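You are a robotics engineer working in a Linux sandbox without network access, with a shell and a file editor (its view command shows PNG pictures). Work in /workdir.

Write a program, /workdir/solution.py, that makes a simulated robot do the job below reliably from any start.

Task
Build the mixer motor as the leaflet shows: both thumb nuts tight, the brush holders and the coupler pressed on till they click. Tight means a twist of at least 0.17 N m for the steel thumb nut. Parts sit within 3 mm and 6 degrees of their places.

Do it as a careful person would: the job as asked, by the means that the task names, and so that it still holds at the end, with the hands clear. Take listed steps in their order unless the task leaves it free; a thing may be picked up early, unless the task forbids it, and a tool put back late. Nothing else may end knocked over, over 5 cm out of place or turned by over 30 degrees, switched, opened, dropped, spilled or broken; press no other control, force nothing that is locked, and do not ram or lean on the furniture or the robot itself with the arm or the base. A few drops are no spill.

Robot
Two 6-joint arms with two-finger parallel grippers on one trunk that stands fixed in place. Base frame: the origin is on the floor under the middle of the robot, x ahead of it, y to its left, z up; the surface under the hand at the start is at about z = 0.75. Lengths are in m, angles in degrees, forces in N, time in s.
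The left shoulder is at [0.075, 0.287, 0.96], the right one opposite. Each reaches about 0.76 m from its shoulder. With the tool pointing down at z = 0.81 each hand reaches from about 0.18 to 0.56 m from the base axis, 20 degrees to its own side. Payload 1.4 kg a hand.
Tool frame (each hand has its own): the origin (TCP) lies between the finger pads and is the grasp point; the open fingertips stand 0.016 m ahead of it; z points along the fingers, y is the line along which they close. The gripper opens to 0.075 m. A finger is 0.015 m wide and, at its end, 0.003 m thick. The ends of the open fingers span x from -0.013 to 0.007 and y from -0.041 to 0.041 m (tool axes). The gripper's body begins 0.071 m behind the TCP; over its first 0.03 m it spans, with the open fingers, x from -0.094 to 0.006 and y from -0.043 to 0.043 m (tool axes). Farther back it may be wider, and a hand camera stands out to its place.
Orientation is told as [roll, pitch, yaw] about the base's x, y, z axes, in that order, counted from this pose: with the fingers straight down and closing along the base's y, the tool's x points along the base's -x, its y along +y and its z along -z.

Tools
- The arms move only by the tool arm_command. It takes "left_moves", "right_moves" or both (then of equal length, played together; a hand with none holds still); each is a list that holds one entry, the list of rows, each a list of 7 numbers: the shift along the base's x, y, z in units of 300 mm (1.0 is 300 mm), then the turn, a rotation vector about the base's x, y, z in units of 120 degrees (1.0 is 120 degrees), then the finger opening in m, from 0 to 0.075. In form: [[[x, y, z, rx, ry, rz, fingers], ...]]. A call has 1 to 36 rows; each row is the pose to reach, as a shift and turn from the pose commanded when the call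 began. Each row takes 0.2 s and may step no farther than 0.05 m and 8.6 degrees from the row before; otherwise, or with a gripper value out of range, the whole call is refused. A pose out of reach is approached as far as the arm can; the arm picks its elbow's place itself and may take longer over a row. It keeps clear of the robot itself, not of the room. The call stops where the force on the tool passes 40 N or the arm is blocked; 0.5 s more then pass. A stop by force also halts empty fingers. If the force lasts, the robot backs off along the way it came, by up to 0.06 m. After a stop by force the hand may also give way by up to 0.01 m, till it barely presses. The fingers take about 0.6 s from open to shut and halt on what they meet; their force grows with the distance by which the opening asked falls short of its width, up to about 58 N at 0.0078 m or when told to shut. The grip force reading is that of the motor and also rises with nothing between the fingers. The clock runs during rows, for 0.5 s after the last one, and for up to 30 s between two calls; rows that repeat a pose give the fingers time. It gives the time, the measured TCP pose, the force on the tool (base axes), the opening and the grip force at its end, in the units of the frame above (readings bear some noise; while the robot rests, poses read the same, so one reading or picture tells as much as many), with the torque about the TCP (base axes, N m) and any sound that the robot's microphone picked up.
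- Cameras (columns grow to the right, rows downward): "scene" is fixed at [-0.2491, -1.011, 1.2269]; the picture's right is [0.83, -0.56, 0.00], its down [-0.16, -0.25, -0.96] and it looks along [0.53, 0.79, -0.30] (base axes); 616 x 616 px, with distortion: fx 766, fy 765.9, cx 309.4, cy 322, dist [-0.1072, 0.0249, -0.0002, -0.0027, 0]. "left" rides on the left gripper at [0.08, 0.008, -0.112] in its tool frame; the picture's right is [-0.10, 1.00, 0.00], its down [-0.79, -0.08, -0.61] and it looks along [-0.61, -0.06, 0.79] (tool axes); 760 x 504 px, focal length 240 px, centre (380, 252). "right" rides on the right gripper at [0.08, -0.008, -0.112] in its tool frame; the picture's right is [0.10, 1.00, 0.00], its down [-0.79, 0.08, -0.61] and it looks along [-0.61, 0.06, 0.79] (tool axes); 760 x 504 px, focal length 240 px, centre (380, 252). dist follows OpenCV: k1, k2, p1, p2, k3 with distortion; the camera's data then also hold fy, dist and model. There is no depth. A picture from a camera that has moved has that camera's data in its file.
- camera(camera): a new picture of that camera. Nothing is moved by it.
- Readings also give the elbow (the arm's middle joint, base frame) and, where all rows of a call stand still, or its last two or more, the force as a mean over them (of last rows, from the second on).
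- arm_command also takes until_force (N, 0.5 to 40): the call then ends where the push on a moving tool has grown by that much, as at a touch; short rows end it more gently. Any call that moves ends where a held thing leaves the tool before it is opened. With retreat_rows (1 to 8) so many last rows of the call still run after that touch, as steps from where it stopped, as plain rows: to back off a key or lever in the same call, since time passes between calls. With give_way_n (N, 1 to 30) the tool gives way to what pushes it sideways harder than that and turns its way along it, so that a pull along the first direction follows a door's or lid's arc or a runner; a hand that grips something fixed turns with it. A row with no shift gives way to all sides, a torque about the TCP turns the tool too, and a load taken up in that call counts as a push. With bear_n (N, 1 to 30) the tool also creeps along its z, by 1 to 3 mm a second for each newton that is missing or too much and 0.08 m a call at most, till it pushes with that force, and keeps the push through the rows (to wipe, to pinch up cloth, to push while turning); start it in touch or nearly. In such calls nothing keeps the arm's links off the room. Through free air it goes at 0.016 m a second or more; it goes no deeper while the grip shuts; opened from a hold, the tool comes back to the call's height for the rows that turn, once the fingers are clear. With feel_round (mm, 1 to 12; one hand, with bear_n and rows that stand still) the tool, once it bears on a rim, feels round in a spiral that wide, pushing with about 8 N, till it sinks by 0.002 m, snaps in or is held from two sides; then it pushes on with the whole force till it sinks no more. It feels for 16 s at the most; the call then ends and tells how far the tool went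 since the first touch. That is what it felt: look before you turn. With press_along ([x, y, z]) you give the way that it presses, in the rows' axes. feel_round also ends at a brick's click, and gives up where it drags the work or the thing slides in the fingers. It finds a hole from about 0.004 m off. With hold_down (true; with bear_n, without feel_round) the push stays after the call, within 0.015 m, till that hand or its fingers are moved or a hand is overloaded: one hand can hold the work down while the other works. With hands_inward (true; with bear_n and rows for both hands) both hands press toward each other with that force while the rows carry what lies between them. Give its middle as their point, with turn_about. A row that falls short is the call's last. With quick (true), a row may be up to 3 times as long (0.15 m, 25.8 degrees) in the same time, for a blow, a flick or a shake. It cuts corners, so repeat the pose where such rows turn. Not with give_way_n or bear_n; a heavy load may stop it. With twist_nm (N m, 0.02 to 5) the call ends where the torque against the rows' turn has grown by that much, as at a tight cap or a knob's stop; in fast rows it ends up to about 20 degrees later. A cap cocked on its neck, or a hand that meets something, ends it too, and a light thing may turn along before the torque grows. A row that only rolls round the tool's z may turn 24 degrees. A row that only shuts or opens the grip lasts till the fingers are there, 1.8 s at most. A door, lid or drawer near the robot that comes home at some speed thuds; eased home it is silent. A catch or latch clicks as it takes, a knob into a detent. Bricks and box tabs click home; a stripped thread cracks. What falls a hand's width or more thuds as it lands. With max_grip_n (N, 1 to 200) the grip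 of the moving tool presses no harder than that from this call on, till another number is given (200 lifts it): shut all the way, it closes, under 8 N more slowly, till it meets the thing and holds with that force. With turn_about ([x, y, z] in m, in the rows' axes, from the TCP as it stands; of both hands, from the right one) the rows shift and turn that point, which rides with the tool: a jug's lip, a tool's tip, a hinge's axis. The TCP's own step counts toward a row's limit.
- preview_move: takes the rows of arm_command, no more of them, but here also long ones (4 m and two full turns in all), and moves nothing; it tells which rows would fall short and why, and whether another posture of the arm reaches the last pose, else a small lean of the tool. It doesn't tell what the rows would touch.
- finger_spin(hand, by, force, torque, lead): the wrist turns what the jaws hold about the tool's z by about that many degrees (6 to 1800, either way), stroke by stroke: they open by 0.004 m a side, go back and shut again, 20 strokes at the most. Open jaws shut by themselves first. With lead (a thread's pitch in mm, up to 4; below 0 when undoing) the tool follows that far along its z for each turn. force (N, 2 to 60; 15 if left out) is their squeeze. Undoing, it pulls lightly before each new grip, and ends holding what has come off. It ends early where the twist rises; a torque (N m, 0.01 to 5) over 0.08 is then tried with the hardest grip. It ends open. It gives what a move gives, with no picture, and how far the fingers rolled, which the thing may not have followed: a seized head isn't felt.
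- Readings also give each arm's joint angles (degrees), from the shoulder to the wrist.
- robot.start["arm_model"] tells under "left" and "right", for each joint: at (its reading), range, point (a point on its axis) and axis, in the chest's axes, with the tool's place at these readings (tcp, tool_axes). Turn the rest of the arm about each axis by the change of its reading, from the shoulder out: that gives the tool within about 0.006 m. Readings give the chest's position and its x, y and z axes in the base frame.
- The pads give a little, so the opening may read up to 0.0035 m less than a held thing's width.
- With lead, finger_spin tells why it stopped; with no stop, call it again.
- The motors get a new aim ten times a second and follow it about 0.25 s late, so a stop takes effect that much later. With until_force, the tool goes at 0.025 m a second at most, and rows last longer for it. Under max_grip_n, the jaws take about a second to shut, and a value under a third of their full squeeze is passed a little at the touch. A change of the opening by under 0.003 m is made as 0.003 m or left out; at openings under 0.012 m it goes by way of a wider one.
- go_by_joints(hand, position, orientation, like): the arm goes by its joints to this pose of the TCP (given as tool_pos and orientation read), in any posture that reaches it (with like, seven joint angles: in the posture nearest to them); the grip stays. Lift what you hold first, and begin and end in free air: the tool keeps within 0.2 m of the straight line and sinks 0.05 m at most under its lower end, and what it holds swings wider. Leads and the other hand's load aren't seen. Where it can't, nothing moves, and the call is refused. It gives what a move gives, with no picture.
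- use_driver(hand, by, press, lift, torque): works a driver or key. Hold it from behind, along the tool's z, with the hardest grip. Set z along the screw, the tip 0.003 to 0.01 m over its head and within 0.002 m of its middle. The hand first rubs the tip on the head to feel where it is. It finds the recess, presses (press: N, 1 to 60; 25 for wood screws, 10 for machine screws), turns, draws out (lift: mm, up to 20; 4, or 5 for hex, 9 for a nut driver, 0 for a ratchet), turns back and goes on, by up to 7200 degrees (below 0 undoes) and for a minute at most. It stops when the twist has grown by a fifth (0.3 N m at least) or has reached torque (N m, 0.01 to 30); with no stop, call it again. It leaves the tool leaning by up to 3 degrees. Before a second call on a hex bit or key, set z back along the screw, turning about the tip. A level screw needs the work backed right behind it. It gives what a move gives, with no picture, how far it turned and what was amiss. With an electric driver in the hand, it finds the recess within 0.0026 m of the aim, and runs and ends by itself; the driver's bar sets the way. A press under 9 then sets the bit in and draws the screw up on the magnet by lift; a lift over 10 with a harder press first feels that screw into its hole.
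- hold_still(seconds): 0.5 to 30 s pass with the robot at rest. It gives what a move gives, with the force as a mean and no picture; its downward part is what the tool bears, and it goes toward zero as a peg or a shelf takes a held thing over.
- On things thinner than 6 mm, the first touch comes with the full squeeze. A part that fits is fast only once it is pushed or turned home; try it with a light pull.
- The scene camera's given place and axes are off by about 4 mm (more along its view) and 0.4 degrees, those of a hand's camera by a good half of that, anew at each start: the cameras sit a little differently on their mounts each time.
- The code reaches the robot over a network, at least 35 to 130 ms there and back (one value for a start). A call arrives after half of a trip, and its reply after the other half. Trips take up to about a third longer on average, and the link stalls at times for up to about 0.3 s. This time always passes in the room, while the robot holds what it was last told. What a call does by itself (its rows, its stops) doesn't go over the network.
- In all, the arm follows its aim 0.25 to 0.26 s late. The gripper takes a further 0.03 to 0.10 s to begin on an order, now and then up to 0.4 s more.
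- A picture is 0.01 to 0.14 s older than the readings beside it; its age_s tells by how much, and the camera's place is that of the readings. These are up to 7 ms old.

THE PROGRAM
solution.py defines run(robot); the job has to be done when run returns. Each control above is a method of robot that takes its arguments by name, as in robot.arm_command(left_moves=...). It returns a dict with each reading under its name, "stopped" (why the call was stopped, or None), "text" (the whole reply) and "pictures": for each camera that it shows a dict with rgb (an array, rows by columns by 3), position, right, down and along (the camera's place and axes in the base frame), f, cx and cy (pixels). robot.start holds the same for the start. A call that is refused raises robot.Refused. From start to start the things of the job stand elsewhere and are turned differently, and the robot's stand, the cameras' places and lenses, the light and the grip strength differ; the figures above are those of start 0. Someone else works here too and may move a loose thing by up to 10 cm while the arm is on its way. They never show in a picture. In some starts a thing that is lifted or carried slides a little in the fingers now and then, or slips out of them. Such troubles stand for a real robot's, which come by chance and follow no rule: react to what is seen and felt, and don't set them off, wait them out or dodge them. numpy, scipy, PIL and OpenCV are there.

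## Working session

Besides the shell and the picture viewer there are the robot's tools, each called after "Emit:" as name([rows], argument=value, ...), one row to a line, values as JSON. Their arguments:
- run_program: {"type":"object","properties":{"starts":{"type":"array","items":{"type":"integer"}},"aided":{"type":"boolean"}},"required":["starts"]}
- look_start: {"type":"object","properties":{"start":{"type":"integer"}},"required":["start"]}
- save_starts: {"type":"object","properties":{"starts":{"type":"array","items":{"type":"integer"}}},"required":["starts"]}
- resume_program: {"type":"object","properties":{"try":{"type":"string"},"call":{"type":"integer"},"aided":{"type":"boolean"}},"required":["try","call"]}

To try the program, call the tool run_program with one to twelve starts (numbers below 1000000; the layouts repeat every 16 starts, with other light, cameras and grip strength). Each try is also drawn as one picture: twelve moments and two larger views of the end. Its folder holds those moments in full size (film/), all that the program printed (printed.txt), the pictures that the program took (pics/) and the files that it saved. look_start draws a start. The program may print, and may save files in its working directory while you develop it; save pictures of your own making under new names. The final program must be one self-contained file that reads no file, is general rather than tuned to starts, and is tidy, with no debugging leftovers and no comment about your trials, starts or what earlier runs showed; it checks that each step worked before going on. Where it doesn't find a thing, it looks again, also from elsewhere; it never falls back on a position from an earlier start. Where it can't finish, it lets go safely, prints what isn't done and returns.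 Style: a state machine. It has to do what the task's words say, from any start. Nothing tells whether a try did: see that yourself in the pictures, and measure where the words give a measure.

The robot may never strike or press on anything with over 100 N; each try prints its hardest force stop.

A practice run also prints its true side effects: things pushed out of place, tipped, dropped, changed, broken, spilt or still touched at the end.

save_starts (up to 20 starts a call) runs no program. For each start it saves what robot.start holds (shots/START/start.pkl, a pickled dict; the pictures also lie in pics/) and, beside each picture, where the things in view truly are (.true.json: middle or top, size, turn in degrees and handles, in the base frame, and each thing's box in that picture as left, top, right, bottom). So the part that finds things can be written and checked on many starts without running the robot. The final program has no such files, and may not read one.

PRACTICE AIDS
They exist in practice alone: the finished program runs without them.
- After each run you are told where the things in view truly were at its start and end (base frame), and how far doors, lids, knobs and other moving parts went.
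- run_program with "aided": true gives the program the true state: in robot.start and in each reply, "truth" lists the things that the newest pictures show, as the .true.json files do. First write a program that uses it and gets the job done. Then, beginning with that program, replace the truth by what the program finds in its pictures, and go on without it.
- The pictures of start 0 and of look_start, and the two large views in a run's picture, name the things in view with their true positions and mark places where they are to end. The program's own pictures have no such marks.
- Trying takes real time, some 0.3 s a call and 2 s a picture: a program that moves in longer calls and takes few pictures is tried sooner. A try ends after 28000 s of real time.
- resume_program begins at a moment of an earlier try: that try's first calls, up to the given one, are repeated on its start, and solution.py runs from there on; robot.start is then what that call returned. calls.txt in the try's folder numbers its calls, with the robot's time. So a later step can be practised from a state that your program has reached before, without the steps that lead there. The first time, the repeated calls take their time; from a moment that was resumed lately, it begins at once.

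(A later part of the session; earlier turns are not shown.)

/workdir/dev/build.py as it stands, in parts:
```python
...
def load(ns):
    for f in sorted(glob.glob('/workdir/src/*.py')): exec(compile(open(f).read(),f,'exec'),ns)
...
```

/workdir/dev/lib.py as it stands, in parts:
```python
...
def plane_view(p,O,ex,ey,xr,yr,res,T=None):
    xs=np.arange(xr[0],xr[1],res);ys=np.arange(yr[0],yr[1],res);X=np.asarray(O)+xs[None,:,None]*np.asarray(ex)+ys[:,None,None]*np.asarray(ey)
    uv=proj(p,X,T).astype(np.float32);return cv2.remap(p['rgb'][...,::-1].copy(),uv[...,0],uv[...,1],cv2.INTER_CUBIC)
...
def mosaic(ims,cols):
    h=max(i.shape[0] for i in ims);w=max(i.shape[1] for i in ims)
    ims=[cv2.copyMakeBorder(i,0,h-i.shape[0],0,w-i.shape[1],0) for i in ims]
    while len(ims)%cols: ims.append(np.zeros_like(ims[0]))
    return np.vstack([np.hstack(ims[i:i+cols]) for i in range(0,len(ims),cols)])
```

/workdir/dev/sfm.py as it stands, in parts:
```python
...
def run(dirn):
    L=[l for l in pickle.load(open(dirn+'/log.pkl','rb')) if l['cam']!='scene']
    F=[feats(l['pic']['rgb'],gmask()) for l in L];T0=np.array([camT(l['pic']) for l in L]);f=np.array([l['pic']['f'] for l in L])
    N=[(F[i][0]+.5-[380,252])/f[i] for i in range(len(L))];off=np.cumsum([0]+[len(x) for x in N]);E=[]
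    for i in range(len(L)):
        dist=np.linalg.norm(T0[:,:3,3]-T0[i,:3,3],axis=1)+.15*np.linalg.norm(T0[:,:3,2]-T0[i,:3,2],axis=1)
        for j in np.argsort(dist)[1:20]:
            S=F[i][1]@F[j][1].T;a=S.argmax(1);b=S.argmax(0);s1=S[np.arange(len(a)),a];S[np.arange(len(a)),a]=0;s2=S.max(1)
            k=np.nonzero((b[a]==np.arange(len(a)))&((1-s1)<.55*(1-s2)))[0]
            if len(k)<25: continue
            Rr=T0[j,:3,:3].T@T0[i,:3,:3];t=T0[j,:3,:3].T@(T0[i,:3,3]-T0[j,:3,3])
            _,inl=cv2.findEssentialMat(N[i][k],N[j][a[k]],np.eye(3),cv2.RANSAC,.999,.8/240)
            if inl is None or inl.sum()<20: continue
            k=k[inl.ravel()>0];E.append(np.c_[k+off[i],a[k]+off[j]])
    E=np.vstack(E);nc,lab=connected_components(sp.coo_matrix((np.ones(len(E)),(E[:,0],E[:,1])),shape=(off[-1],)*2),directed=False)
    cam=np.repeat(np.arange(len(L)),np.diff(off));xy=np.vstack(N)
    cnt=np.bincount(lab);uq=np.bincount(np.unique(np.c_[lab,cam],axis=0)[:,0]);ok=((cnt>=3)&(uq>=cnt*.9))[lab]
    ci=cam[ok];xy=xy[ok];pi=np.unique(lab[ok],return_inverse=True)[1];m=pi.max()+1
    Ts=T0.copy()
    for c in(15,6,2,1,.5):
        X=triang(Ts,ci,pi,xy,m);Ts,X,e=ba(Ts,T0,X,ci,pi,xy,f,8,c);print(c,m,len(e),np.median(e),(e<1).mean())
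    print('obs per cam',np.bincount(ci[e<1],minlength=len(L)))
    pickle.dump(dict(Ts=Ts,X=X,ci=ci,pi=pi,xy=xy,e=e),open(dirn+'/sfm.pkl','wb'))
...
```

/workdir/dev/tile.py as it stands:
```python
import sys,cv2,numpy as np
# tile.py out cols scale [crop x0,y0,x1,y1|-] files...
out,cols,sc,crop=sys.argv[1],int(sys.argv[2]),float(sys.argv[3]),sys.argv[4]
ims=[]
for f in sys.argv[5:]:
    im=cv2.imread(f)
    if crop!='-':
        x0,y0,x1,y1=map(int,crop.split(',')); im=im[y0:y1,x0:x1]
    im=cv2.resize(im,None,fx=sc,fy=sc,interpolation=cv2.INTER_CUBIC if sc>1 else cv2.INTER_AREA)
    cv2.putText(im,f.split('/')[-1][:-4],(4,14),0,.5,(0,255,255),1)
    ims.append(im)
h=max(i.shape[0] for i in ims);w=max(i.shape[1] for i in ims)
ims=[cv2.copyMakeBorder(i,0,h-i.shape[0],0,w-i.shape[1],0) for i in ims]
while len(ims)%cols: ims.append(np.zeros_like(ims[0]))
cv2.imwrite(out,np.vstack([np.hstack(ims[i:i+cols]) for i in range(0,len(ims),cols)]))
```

Emit:
run_program(starts=[1,4,6,7,12,13,14,15], aided=true)

```text
start 1: the program ran to its end; ended at 160 s after 115 calls; force stops 0; side effects: none; picture: runs/008_start1/film.png
truly, at the start (base frame, m): motor frame middle [0.529, -0.022, 0.804], turned 167.0 degrees; ball bearing middle [0.399, 0.271, 0.755], turned -171.0 degrees; ball bearing middle [0.581, 0.128, 0.755], turned -88.0 degrees; long brass pillar middle [0.619, -0.279, 0.769], turned 1.0 degrees; short blue pillar middle [0.408, -0.398, 0.76], turned -12.0 degrees; long brass pillar middle [0.429, -0.119, 0.769], turned 81.0 degrees; short blue pillar middle [0.402, -0.001, 0.76], turned 80.0 degrees; stator middle [0.474, 0.169, 0.766], turned -113.0 degrees; armature middle [0.467, -0.357, 0.811], turned 171.0 degrees; bearing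 bridge middle [0.427, 0.382, 0.756], turned 2.0 degrees; cooling fan middle [0.341, 0.041, 0.759], turned -66.0 degrees; brush holder middle [0.483, -0.269, 0.758], turned 138.0 degrees; steel thumb nut middle [0.446, -0.16, 0.757], turned 106.0 degrees; brush holder middle [0.6, -0.231, 0.758], turned -122.0 degrees; steel thumb nut middle [0.393, -0.239, 0.757], turned -35.0 degrees; black coupler middle [0.592, 0.268, 0.759], turned -148.0 degrees
truly, at the end (base frame, m): motor frame middle [0.529, -0.022, 0.804], turned 167.0 degrees; ball bearing middle [0.399, 0.271, 0.755], turned -171.0 degrees; ball bearing middle [0.581, 0.128, 0.755], turned -88.0 degrees; long brass pillar middle [0.619, -0.279, 0.769], turned 1.0 degrees; long brass pillar middle [0.429, -0.119, 0.769], turned 81.0 degrees; short blue pillar middle [0.402, -0.001, 0.76], turned 80.0 degrees; stator middle [0.474, 0.169, 0.766], turned -113.0 degrees; armature middle [0.467, -0.357, 0.811], turned 171.0 degrees; bearing bridge middle [0.427, 0.382, 0.756], turned 2.0 degrees; cooling fan middle [0.341, 0.041, 0.759], turned -66.0 degrees; brush holder middle [0.483, -0.269, 0.758], turned 138.0 degrees; steel thumb nut middle [0.446, -0.16, 0.757], turned 106.0 degrees; brush holder middle [0.6, -0.231, 0.758], turned -122.0 degrees; steel thumb nut middle [0.393, -0.239, 0.757], turned -35.0 degrees; black coupler middle [0.592, 0.268, 0.759], turned -148.0 degrees; peg board middle [0.545, -0.225, 0.761], turned -90.0 degrees

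start 4: the program ran to its end; ended at 169 s after 115 calls; force stops 0; side effects: none; picture: runs/008_start4/film.png
truly, at the start (base frame, m): motor frame middle [0.505, -0.095, 0.804], turned 88.0 degrees; ball bearing middle [0.422, 0.105, 0.755], turned 98.0 degrees; ball bearing middle [0.508, 0.088, 0.755], turned 171.0 degrees; long brass pillar middle [0.519, -0.25, 0.777], turned 62.0 degrees; short blue pillar middle [0.578, -0.342, 0.76], turned -109.0 degrees; long brass pillar middle [0.611, -0.177, 0.769], turned 140.0 degrees; short blue pillar middle [0.601, -0.267, 0.76], turned -141.0 degrees; stator middle [0.358, -0.116, 0.766], turned 29.0 degrees; armature middle [0.375, -0.289, 0.811], turned -117.0 degrees; bearing bridge middle [0.535, 0.281, 0.756], turned -14.0 degrees; cooling fan middle [0.56, 0.153, 0.759], turned 178.0 degrees; brush holder middle [0.6, -0.112, 0.758], turned -74.0 degrees; steel thumb nut middle [0.474, 0.025, 0.757], turned 165.0 degrees; brush holder middle [0.404, 0.019, 0.758], turned -154.0 degrees; steel thumb nut middle [0.415, -0.322, 0.757], turned 123.0 degrees; black coupler middle [0.587, 0.017, 0.759], turned -178.0 degrees
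truly, at the end (base frame, m): motor frame middle [0.505, -0.095, 0.804], turned 88.0 degrees; ball bearing middle [0.422, 0.105, 0.755], turned 98.0 degrees; ball bearing middle [0.508, 0.088, 0.755], turned 171.0 degrees; long brass pillar middle [0.519, -0.25, 0.777], turned 62.0 degrees; short blue pillar middle [0.578, -0.342, 0.76], turned -109.0 degrees; long brass pillar middle [0.611, -0.177, 0.769], turned 140.0 degrees; short blue pillar middle [0.601, -0.267, 0.76], turned -141.0 degrees; stator middle [0.358, -0.116, 0.766], turned 29.0 degrees; armature middle [0.375, -0.289, 0.811], turned -117.0 degrees; bearing bridge middle [0.535, 0.281, 0.756], turned -14.0 degrees; cooling fan middle [0.56, 0.153, 0.759], turned 178.0 degrees; brush holder middle [0.6, -0.112, 0.758], turned -74.0 degrees; steel thumb nut middle [0.474, 0.025, 0.757], turned 165.0 degrees; brush holder middle [0.404, 0.019, 0.758], turned -154.0 degrees; steel thumb nut middle [0.415, -0.322, 0.757], turned 123.0 degrees; black coupler middle [0.587, 0.017, 0.759], turned -178.0 degrees

start 6: the program crashed; ended at 0 s after 1 calls; force stops 0; side effects: none; picture: runs/008_start6/film.png
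truly, at the start (base frame, m): motor frame middle [0.601, 0.037, 0.804], turned 94.0 degrees; ball bearing middle [0.479, 0.414, 0.755], turned -59.0 degrees; ball bearing middle [0.524, 0.334, 0.755], turned -112.0 degrees; long brass pillar middle [0.478, 0.061, 0.769], turned -84.0 degrees; short blue pillar middle [0.476, -0.156, 0.76], turned -16.0 degrees; long brass pillar middle [0.509, -0.004, 0.769], turned -167.0 degrees; short blue pillar middle [0.644, -0.257, 0.76], turned 177.0 degrees; stator middle [0.558, 0.227, 0.766], turned -50.0 degrees; armature middle [0.429, -0.242, 0.811], turned -76.0 degrees; bearing bridge middle [0.388, 0.07, 0.756], turned 100.0 degrees; cooling fan middle [0.624, 0.329, 0.759], turned -83.0 degrees; brush holder middle [0.499, -0.226, 0.758], turned 150.0 degrees; steel thumb nut middle [0.521, -0.142, 0.757], turned 77.0 degrees; brush holder middle [0.374, -0.248, 0.758], turned -155.0 degrees; steel thumb nut middle [0.475, 0.114, 0.757], turned 156.0 degrees; black coupler middle [0.452, 0.186, 0.759], turned -156.0 degrees
truly, at the end (base frame, m): motor frame middle [0.601, 0.037, 0.804], turned 94.0 degrees; ball bearing middle [0.479, 0.414, 0.755], turned -59.0 degrees; ball bearing middle [0.524, 0.334, 0.755], turned -112.0 degrees; long brass pillar middle [0.478, 0.061, 0.769], turned -84.0 degrees; short blue pillar middle [0.476, -0.156, 0.76], turned -16.0 degrees; long brass pillar middle [0.509, -0.004, 0.769], turned -167.0 degrees; short blue pillar middle [0.644, -0.257, 0.76], turned 177.0 degrees; stator middle [0.558, 0.227, 0.766], turned -50.0 degrees; armature middle [0.429, -0.242, 0.811], turned -76.0 degrees; bearing bridge middle [0.388, 0.07, 0.756], turned 100.0 degrees; cooling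 fan middle [0.624, 0.329, 0.759], turned -83.0 degrees; brush holder middle [0.499, -0.226, 0.758], turned 150.0 degrees; steel thumb nut middle [0.521, -0.142, 0.757], turned 77.0 degrees; brush holder middle [0.374, -0.248, 0.758], turned -155.0 degrees; steel thumb nut middle [0.475, 0.114, 0.757], turned 156.0 degrees; black coupler middle [0.452, 0.186, 0.759], turned -156.0 degrees
Traceback (most recent call last):
  File "/workdir/dev/collect.py", line 29, in run
    for h in SIDES: d.jgo(h,park(h))
                    ~~~~~^^^^^^^^^^^
  File "/workdir/dev/collect.py", line 16, in jgo
    r=s.upd(s.r.arm_command(**{h+'_moves':[rows]}));s.cmd[h]=P[:20][-1];P=P[20:]
            ~~~~~~~~~~~~~~~^^^^^^^^^^^^^^^^^^^^^^^
Refused: 0.0751 is not a number from 0 to 0.075

start 7: the program ran to its end; ended at 156 s after 104 calls; force stops 0; side effects: none; picture: runs/008_start7/film.png
truly, at the start (base frame, m): motor frame middle [0.367, -0.063, 0.804], turned 41.0 degrees; ball bearing middle [0.404, 0.313, 0.755], turned -7.0 degrees; ball bearing middle [0.45, 0.12, 0.755], turned 18.0 degrees; long brass pillar middle [0.308, 0.069, 0.769], turned -54.0 degrees; short blue pillar middle [0.29, -0.353, 0.76], turned 157.0 degrees; long brass pillar middle [0.454, -0.316, 0.769], turned 35.0 degrees; short blue pillar middle [0.34, -0.274, 0.76], turned 137.0 degrees; stator middle [0.338, 0.144, 0.766], turned -163.0 degrees; armature middle [0.309, -0.203, 0.811], turned 16.0 degrees; bearing bridge middle [0.208, -0.029, 0.756], turned 43.0 degrees; cooling fan middle [0.196, 0.13, 0.759], turned -66.0 degrees; brush holder middle [0.45, -0.246, 0.758], turned -165.0 degrees; steel thumb nut middle [0.452, -0.194, 0.757], turned 95.0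 degrees; brush holder middle [0.314, -0.473, 0.758], turned -68.0 degrees; steel thumb nut middle [0.253, -0.227, 0.757], turned 34.0 degrees; black coupler middle [0.431, 0.177, 0.759], turned 72.0 degrees
truly, at the end (base frame, m): motor frame middle [0.367, -0.063, 0.804], turned 41.0 degrees; ball bearing middle [0.404, 0.313, 0.755], turned -7.0 degrees; ball bearing middle [0.45, 0.12, 0.755], turned 18.0 degrees; long brass pillar middle [0.308, 0.069, 0.769], turned -54.0 degrees; short blue pillar middle [0.29, -0.353, 0.76], turned 157.0 degrees; long brass pillar middle [0.454, -0.316, 0.769], turned 35.0 degrees; short blue pillar middle [0.34, -0.274, 0.76], turned 137.0 degrees; stator middle [0.338, 0.144, 0.766], turned -163.0 degrees; armature middle [0.309, -0.203, 0.811], turned 16.0 degrees; bearing bridge middle [0.208, -0.029, 0.756], turned 43.0 degrees; cooling fan middle [0.196, 0.13, 0.759], turned -66.0 degrees; brush holder middle [0.45, -0.246, 0.758], turned -165.0 degrees; steel thumb nut middle [0.452, -0.194, 0.757], turned 95.0 degrees; brush holder middle [0.314, -0.473, 0.758], turned -68.0 degrees; steel thumb nut middle [0.253, -0.227, 0.757], turned 34.0 degrees; black coupler middle [0.431, 0.177, 0.759], turned 72.0 degrees

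start 12: the program ran to its end; ended at 174 s after 119 calls; force stops 0; side effects: none; picture: runs/008_start12/film.png
truly, at the start (base frame, m): motor frame middle [0.516, 0.033, 0.804], turned -153.0 degrees; ball bearing middle [0.404, 0.051, 0.755], turned -144.0 degrees; ball bearing middle [0.348, 0.275, 0.755], turned -97.0 degrees; long brass pillar middle [0.385, -0.009, 0.769], turned 49.0 degrees; short blue pillar middle [0.579, -0.261, 0.76], turned -44.0 degrees; long brass pillar middle [0.509, -0.08, 0.777], turned 103.0 degrees; short blue pillar middle [0.579, -0.181, 0.76], turned 61.0 degrees; stator middle [0.473, 0.186, 0.766], turned 31.0 degrees; armature middle [0.46, -0.269, 0.811], turned 105.0 degrees; bearing bridge middle [0.446, 0.285, 0.756], turned -162.0 degrees; cooling fan middle [0.549, 0.303, 0.759], turned 7.0 degrees; brush holder middle [0.59, -0.341, 0.758], turned 163.0 degrees; steel thumb nut middle [0.336, -0.008, 0.757], turned -71.0 degrees; brush holder middle [0.378, -0.316, 0.758], turned 91.0 degrees; steel thumb nut middle [0.372, -0.098, 0.757], turned 129.0 degrees; black coupler middle [0.36, 0.113, 0.759], turned -62.0 degrees
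truly, at the end (base frame, m): motor frame middle [0.516, 0.033, 0.804], turned -153.0 degrees; ball bearing middle [0.348, 0.275, 0.755], turned -97.0 degrees; long brass pillar middle [0.385, -0.009, 0.769], turned 49.0 degrees; short blue pillar middle [0.579, -0.261, 0.76], turned -44.0 degrees; long brass pillar middle [0.509, -0.08, 0.777], turned 103.0 degrees; short blue pillar middle [0.579, -0.181, 0.76], turned 61.0 degrees; stator middle [0.473, 0.186, 0.766], turned 31.0 degrees; armature middle [0.46, -0.269, 0.811], turned 105.0 degrees; bearing bridge middle [0.446, 0.285, 0.756], turned -162.0 degrees; cooling fan middle [0.549, 0.303, 0.759], turned 7.0 degrees; brush holder middle [0.59, -0.341, 0.758], turned 163.0 degrees; steel thumb nut middle [0.336, -0.008, 0.757], turned -71.0 degrees; brush holder middle [0.378, -0.316, 0.758], turned 91.0 degrees; steel thumb nut middle [0.372, -0.098, 0.757], turned 129.0 degrees; black coupler middle [0.36, 0.113, 0.759], turned -62.0 degrees

start 13: the program ran to its end; ended at 127 s after 87 calls; force stops 0; side effects: none; picture: runs/008_start13/film.png
truly, at the start (base frame, m): motor frame middle [0.419, 0.102, 0.804], turned -96.0 degrees; ball bearing middle [0.259, 0.059, 0.755], turned 102.0 degrees; ball bearing middle [0.313, 0.04, 0.755], turned -39.0 degrees; long brass pillar middle [0.51, 0.135, 0.769], turned 95.0 degrees; short blue pillar middle [0.326, 0.25, 0.76], turned -145.0 degrees; long brass pillar middle [0.504, 0.049, 0.769], turned 107.0 degrees; short blue pillar middle [0.495, -0.328, 0.76], turned -175.0 degrees; stator middle [0.208, 0.166, 0.766], turned -143.0 degrees; armature middle [0.375, -0.057, 0.811], turned -110.0 degrees; bearing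 bridge middle [0.384, 0.269, 0.756], turned -93.0 degrees; cooling fan middle [0.304, 0.326, 0.759], turned -160.0 degrees; brush holder middle [0.393, -0.268, 0.758], turned 15.0 degrees; steel thumb nut middle [0.233, -0.128, 0.757], turned 45.0 degrees; brush holder middle [0.249, -0.288, 0.758], turned -100.0 degrees; steel thumb nut middle [0.509, -0.142, 0.757], turned -73.0 degrees; black coupler middle [0.296, 0.125, 0.759], turned -178.0 degrees
truly, at the end (base frame, m): motor frame middle [0.419, 0.102, 0.804], turned -96.0 degrees; ball bearing middle [0.259, 0.059, 0.755], turned 102.0 degrees; ball bearing middle [0.313, 0.04, 0.755], turned -39.0 degrees; long brass pillar middle [0.51, 0.135, 0.769], turned 95.0 degrees; short blue pillar middle [0.326, 0.25, 0.76], turned -145.0 degrees; long brass pillar middle [0.504, 0.049, 0.769], turned 107.0 degrees; short blue pillar middle [0.495, -0.328, 0.76], turned -175.0 degrees; stator middle [0.208, 0.166, 0.766], turned -143.0 degrees; armature middle [0.375, -0.057, 0.811], turned -110.0 degrees; bearing bridge middle [0.384, 0.269, 0.756], turned -93.0 degrees; cooling fan middle [0.304, 0.326, 0.759], turned -160.0 degrees; brush holder middle [0.393, -0.268, 0.758], turned 15.0 degrees; steel thumb nut middle [0.233, -0.128, 0.757], turned 45.0 degrees; brush holder middle [0.249, -0.288, 0.758], turned -100.0 degrees; steel thumb nut middle [0.509, -0.142, 0.757], turned -73.0 degrees; black coupler middle [0.296, 0.125, 0.759], turned -178.0 degrees

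start 14: the program ran to its end; ended at 165 s after 113 calls; force stops 0; side effects: none; picture: runs/008_start14/film.png
truly, at the start (base frame, m): motor frame middle [0.495, 0.077, 0.804], turned 29.0 degrees; ball bearing middle [0.44, 0.366, 0.755], turned -9.0 degrees; ball bearing middle [0.363, 0.405, 0.755], turned -134.0 degrees; long brass pillar middle [0.342, 0.038, 0.769], turned 152.0 degrees; short blue pillar middle [0.476, -0.244, 0.76], turned 31.0 degrees; long brass pillar middle [0.508, -0.312, 0.769], turned -40.0 degrees; short blue pillar middle [0.486, -0.15, 0.76], turned -46.0 degrees; stator middle [0.568, 0.231, 0.766], turned -81.0 degrees; armature middle [0.35, -0.147, 0.811], turned 31.0 degrees; bearing bridge middle [0.448, 0.267, 0.756], turned 122.0 degrees; cooling fan middle [0.548, 0.372, 0.759], turned -32.0 degrees; brush holder middle [0.442, -0.031, 0.758], turned -58.0 degrees; steel thumb nut middle [0.353, 0.151, 0.757], turned 155.0 degrees; brush holder middle [0.602, -0.075, 0.758], turned 53.0 degrees; steel thumb nut middle [0.413, -0.262, 0.757], turned -131.0 degrees; black coupler middle [0.616, 0.451, 0.759], turned 157.0 degrees
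truly, at the end (base frame, m): motor frame middle [0.495, 0.077, 0.804], turned 29.0 degrees; ball bearing middle [0.44, 0.366, 0.755], turned -9.0 degrees; ball bearing middle [0.363, 0.405, 0.755], turned -134.0 degrees; long brass pillar middle [0.342, 0.038, 0.769], turned 152.0 degrees; short blue pillar middle [0.476, -0.244, 0.76], turned 31.0 degrees; long brass pillar middle [0.508, -0.312, 0.769], turned -40.0 degrees; short blue pillar middle [0.486, -0.15, 0.76], turned -46.0 degrees; stator middle [0.568, 0.231, 0.766], turned -81.0 degrees; armature middle [0.35, -0.147, 0.811], turned 31.0 degrees; bearing bridge middle [0.448, 0.267, 0.756], turned 122.0 degrees; cooling fan middle [0.548, 0.372, 0.759], turned -32.0 degrees; brush holder middle [0.442, -0.031, 0.758], turned -58.0 degrees; steel thumb nut middle [0.353, 0.151, 0.757], turned 155.0 degrees; brush holder middle [0.602, -0.075, 0.758], turned 53.0 degrees; steel thumb nut middle [0.413, -0.262, 0.757], turned -131.0 degrees; black coupler middle [0.616, 0.451, 0.759], turned 157.0 degrees

start 15: the program ran to its end; ended at 140 s after 103 calls; force stops 0; side effects: none; picture: runs/008_start15/film.png
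truly, at the start (base frame, m): motor frame middle [0.28, -0.198, 0.804], turned -135.0 degrees; ball bearing middle [0.535, 0.158, 0.755], turned 96.0 degrees; ball bearing middle [0.494, 0.209, 0.755], turned -37.0 degrees; long brass pillar middle [0.353, 0.037, 0.769], turned -39.0 degrees; short blue pillar middle [0.405, 0.015, 0.76], turned -28.0 degrees; long brass pillar middle [0.385, -0.221, 0.769], turned 151.0 degrees; short blue pillar middle [0.495, 0.035, 0.76], turned 178.0 degrees; stator middle [0.503, 0.321, 0.766], turned 24.0 degrees; armature middle [0.354, -0.02, 0.811], turned 76.0 degrees; bearing bridge middle [0.374, 0.251, 0.756], turned 161.0 degrees; cooling fan middle [0.367, 0.453, 0.759], turned 108.0 degrees; brush holder middle [0.505, 0.094, 0.758], turned 147.0 degrees; steel thumb nut middle [0.55, -0.149, 0.757], turned -103.0 degrees; brush holder middle [0.272, 0.058, 0.758], turned -53.0 degrees; steel thumb nut middle [0.542, 0.008, 0.757], turned -146.0 degrees; black coupler middle [0.411, 0.161, 0.759], turned -159.0 degrees
truly, at the end (base frame, m): motor frame middle [0.28, -0.198, 0.804], turned -135.0 degrees; ball bearing middle [0.535, 0.158, 0.755], turned 96.0 degrees; ball bearing middle [0.494, 0.209, 0.755], turned -37.0 degrees; long brass pillar middle [0.353, 0.037, 0.769], turned -39.0 degrees; short blue pillar middle [0.405, 0.015, 0.76], turned -28.0 degrees; long brass pillar middle [0.385, -0.221, 0.769], turned 151.0 degrees; short blue pillar middle [0.495, 0.035, 0.76], turned 178.0 degrees; stator middle [0.503, 0.321, 0.766], turned 24.0 degrees; armature middle [0.354, -0.02, 0.811], turned 76.0 degrees; bearing bridge middle [0.374, 0.251, 0.756], turned 161.0 degrees; cooling fan middle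 [0.367, 0.453, 0.759], turned 108.0 degrees; brush holder middle [0.505, 0.094, 0.758], turned 147.0 degrees; steel thumb nut middle [0.55, -0.149, 0.757], turned -103.0 degrees; brush holder middle [0.272, 0.058, 0.758], turned -53.0 degrees; steel thumb nut middle [0.542, 0.008, 0.757], turned -146.0 degrees; black coupler middle [0.411, 0.161, 0.759], turned -159.0 degrees
```

```bash
cd /workdir; grep -c TROUBLE runs/008_start*/out.txt; grep TROUBLE runs/008_start*/out.txt | head -5; head -16 runs/008_start7/out.txt; cd runs/008_start7; python3 ../../dev/tile.py /tmp/a.png 4 .63 - p{2,3,4,5,6,7,8,9,10,11,12,13}.png
```

```text
runs/008_start1/out.txt:0
runs/008_start12/out.txt:0
runs/008_start13/out.txt:0
runs/008_start14/out.txt:0
runs/008_start15/out.txt:0
runs/008_start4/out.txt:0
runs/008_start6/out.txt:0
runs/008_start7/out.txt:0
left [ 0.7  0.5 -0.5] [-0.   0.4 -0.2] [-0.1, 0.8, 1.1] [0.02, 0.01, -0.01]
right [ 0.3 -1.   0.6] [ 0.   0.2 -0.1] [0.2, -0.6, 0.0] [-0.02, -0.02, -0.01]
left [-0.3 -0.6 -0.8] [ 0.1 -0.2  0.3] [-0.4, -0.2, -0.2] [-0.02, 0.0, 0.02]
left [-2.4 -2.2  0.9] [-0.   0.1 -0. ] [-0.7, -1.0, 0.0] [-0.02, 0.03, -0.01]
left [ 0.6 -0.4  1.6] [ 0.1 -0.2  0.1] [0.1, 0.0, 0.4] [0.02, 0.02, 0.0]
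left [-1.5 -0.1 -1.1] [-0.1  0.3  0.1] [-0.6, -0.3, 0.1] [-0.06, 0.02, 0.01]
left [-0.8 -0.3  0.6] [ 0.1 -0.2  0.2] [-1.9, 0.8, 0.1] [-0.02, -0.06, 0.02]
left [-0.4  0.7 -1.4] [-0.   0.5  0.1] [2.7, -0.3, 1.7] [0.0, 0.02, 0.0]
left [ 1.   0.8 -0.3] [-0.2 -0.2  0.5] [-0.5, 0.5, -0.6] [0.03, 0.0, 0.0]
left [-1.1  1.2  0.6] [ 0.   0.2 -0.1] [-0.7, 0.0, 0.6] [-0.01, 0.02, 0.0]
left [ 3.5  0.3 -1.3] [0.2 0.  0.1] [3.0, -2.4, -1.0] [0.01, 0.04, 0.03]
left [ 0.  -1.1  0. ] [ 0.   0.2 -0.2] [0.3, -0.3, -0.1] [0.0, -0.02, 0.0]
left [-1.   0.4  1.1] [ 0.4 -0.1 -0.1] [-0.9, -1.2, -0.2] [0.06, 0.0, -0.01]
left [ 0.1 -0.7 -1.5] [-0.1  0.4  0.2] [0.3, -0.8, 0.6] [0.01, 0.0, 0.0]
left [-0.5 -2.2 -2.1] [-0.4  0.2 -0.2] [0.1, -1.3, -0.7] [0.02, 0.0, 0.01]
right [-0.7 -0.8  0.1] [-0.1  0.2 -0.2] [-2.2, 0.5, -0.4] [0.01, 0.0, -0.01]
```

View /tmp/a.png

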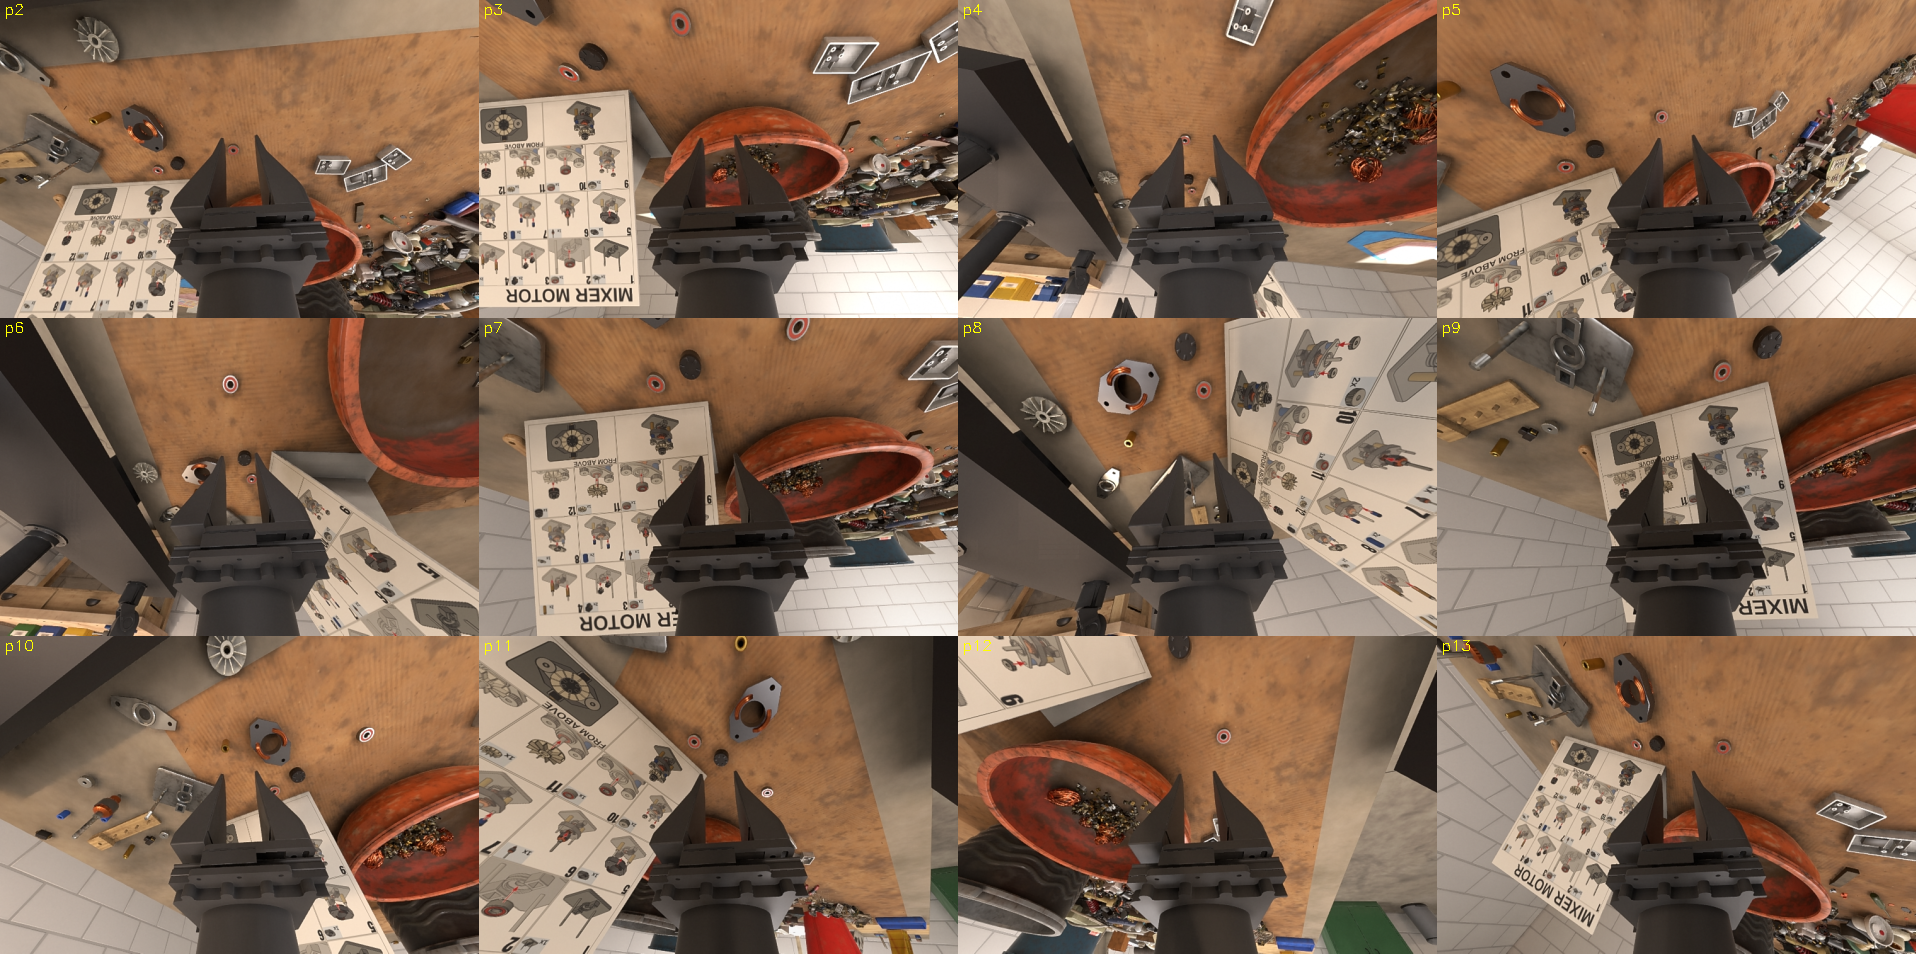

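```bash
cd /workdir; for d in runs/008_start*; do echo $d $(stat -c %y $d/p1.png 2>/dev/null| cut -c12-19) $(stat -c %y $d/p25.png 2>/dev/null| cut -c12-19) $(stat -c %y $d/log.pkl 2>/dev/null| cut -c12-19) $(stat -c %y $d/film.png | cut -c12-19); done; sed -n 1,12p runs/008_start7/calls.txt | cut -c1-150; du -sh runs/008_start7
```

```text
runs/008_start1 04:28:49 04:30:39 04:32:22 00:00:00
runs/008_start12 04:26:01 04:27:34 04:30:23 00:00:00
runs/008_start13 04:26:06 04:27:39 04:29:17 00:00:00
runs/008_start14 04:26:07 04:27:43 04:30:16 00:00:00
runs/008_start15 04:28:54 04:30:43 04:32:04 00:00:00
runs/008_start4 04:26:06 04:27:37 04:30:21 00:00:00
runs/008_start6 00:00:00
runs/008_start7 04:29:06 04:30:57 04:32:25 00:00:00
1 3.0 s arm_command
2 5.2 s arm_command
3 5.3 s camera
4 7.0 s arm_command
5 7.1 s camera
6 8.7 s arm_command
7 8.8 s camera
8 11.7 s arm_command
9 11.8 s camera
10 14.8 s arm_command
11 14.9 s camera
12 18.2 s arm_command
48M	runs/008_start7
```

```bash
cd /workdir; cat >> dev/lib.py <<'E'
def load_log(d):
    L=pickle.load(open(f'{d}/log.pkl','rb'))
    for l in L:
        if 'file' in l: l['pic']['rgb']=cv2.imread(f"{d}/{l['file']}")[...,::-1].copy()
    return L
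E
sed -i "s#pickle.load(open(dirn+'/log.pkl','rb'))#load_log(dirn)#; s/np.argsort(dist)\[1:20\]/np.argsort(dist)[1:26]/; s/if len(k)<25/if len(k)<15/; s/inl.sum()<20/inl.sum()<13/" dev/sfm.py; export OMP_NUM_THREADS=1; time (for s in 1 4 7 12 13 14 15; do echo runs/008_start$s; done | xargs -P2 -I{} sh -c 'python3 dev/sfm.py {} | tail -n 3 | tr "\n" " "; echo')
```

```text
obs per cam [220 343 111 384 203 335 267 240 206 360 165 318  95 169  23 112  74 122  181 163 123 220  51 150 227 244 180 115 258 105  54   0  25 111  14  98   68  83 150] 
obs per cam [107 147  45 187  70 119 135 133  83 186 112  91 195 292  28  90 105 242  121 157  85 134  25 202   8  20  89  33  90  62  90   0 169 175  72  55   24  37  17] 
0.5 1370 6017 0.20215372452279273 0.9057669935183646 obs per cam [352 454 159 405 166 344 257 188 287 341 195 460  77 222   2  78  25 224   92 102  22 112  36 141 231 113 110 107   0  11  25  28  10  31  35   8] 
0.5 1002 4084 0.24086299964960786 0.8528403525954946 obs per cam [112 203  26 168 190 149  99 158 213 193 191 179  87 185   6  57  16 277   57  95  39  46  10 135  43  92 159  46 141  28  28  55] 
obs per cam [ 66 147  62 125 123 146 105 158 123 176  74 104 195 295  13 109  26 343  167 127  83 154  49 219   0  25  69  48  35  55  82 106  17  18 202  25  145 213  33  63] 
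obs per cam [138 249 153 240 250 244 168 214 268 262 260 257 207 292  48 133  56 314  139 175 114 154  20 217  95  47 133 220 142 106 203  78  20  82  93  65  171 139] 
0.5 1232 5013 0.2484597130430069 0.8420107719928187 obs per cam [112 201  28 184 166 185 114 182 193 199 114 183 159 293  14  68  23 306   91  87  71  87   6 185 147  66 107 116  91  27  33 103  16  91 129  44] 
real	1m55.542s
user	3m25.639s
sys	0m2.919s
```

```bash
cd /workdir; python3 - <<'E'
import sys; sys.path.insert(0,'dev')
from lib import *
L=[l for l in load_log('runs/008_start13') if l['cam']!='scene'];S=pickle.load(open('runs/008_start13/sfm.pkl','rb'))
ims=[]
for i in(12,14,15,16,18,22):
    im=plane_view(L[i]['pic'],[0,0,.75],[0,-1,0],[-1,0,0],(-.1,.55),(-.65,-.12),.001,S['Ts'][i]);ims.append(im)
a=mosaic(ims[:3],3);g=[]
for im in ims[:3]:
    l=np.log(cv2.cvtColor(im,6).astype(np.float32)+20);b=cv2.GaussianBlur(l,(0,0),1.5)-cv2.GaussianBlur(l,(0,0),6);g.append(cv2.cvtColor(np.clip(128+b*4000,0,255).astype(np.uint8),8))
cv2.imwrite('/tmp/a.png',mosaic(ims[:3]+g,3))
E
```

```text
(no output)
```

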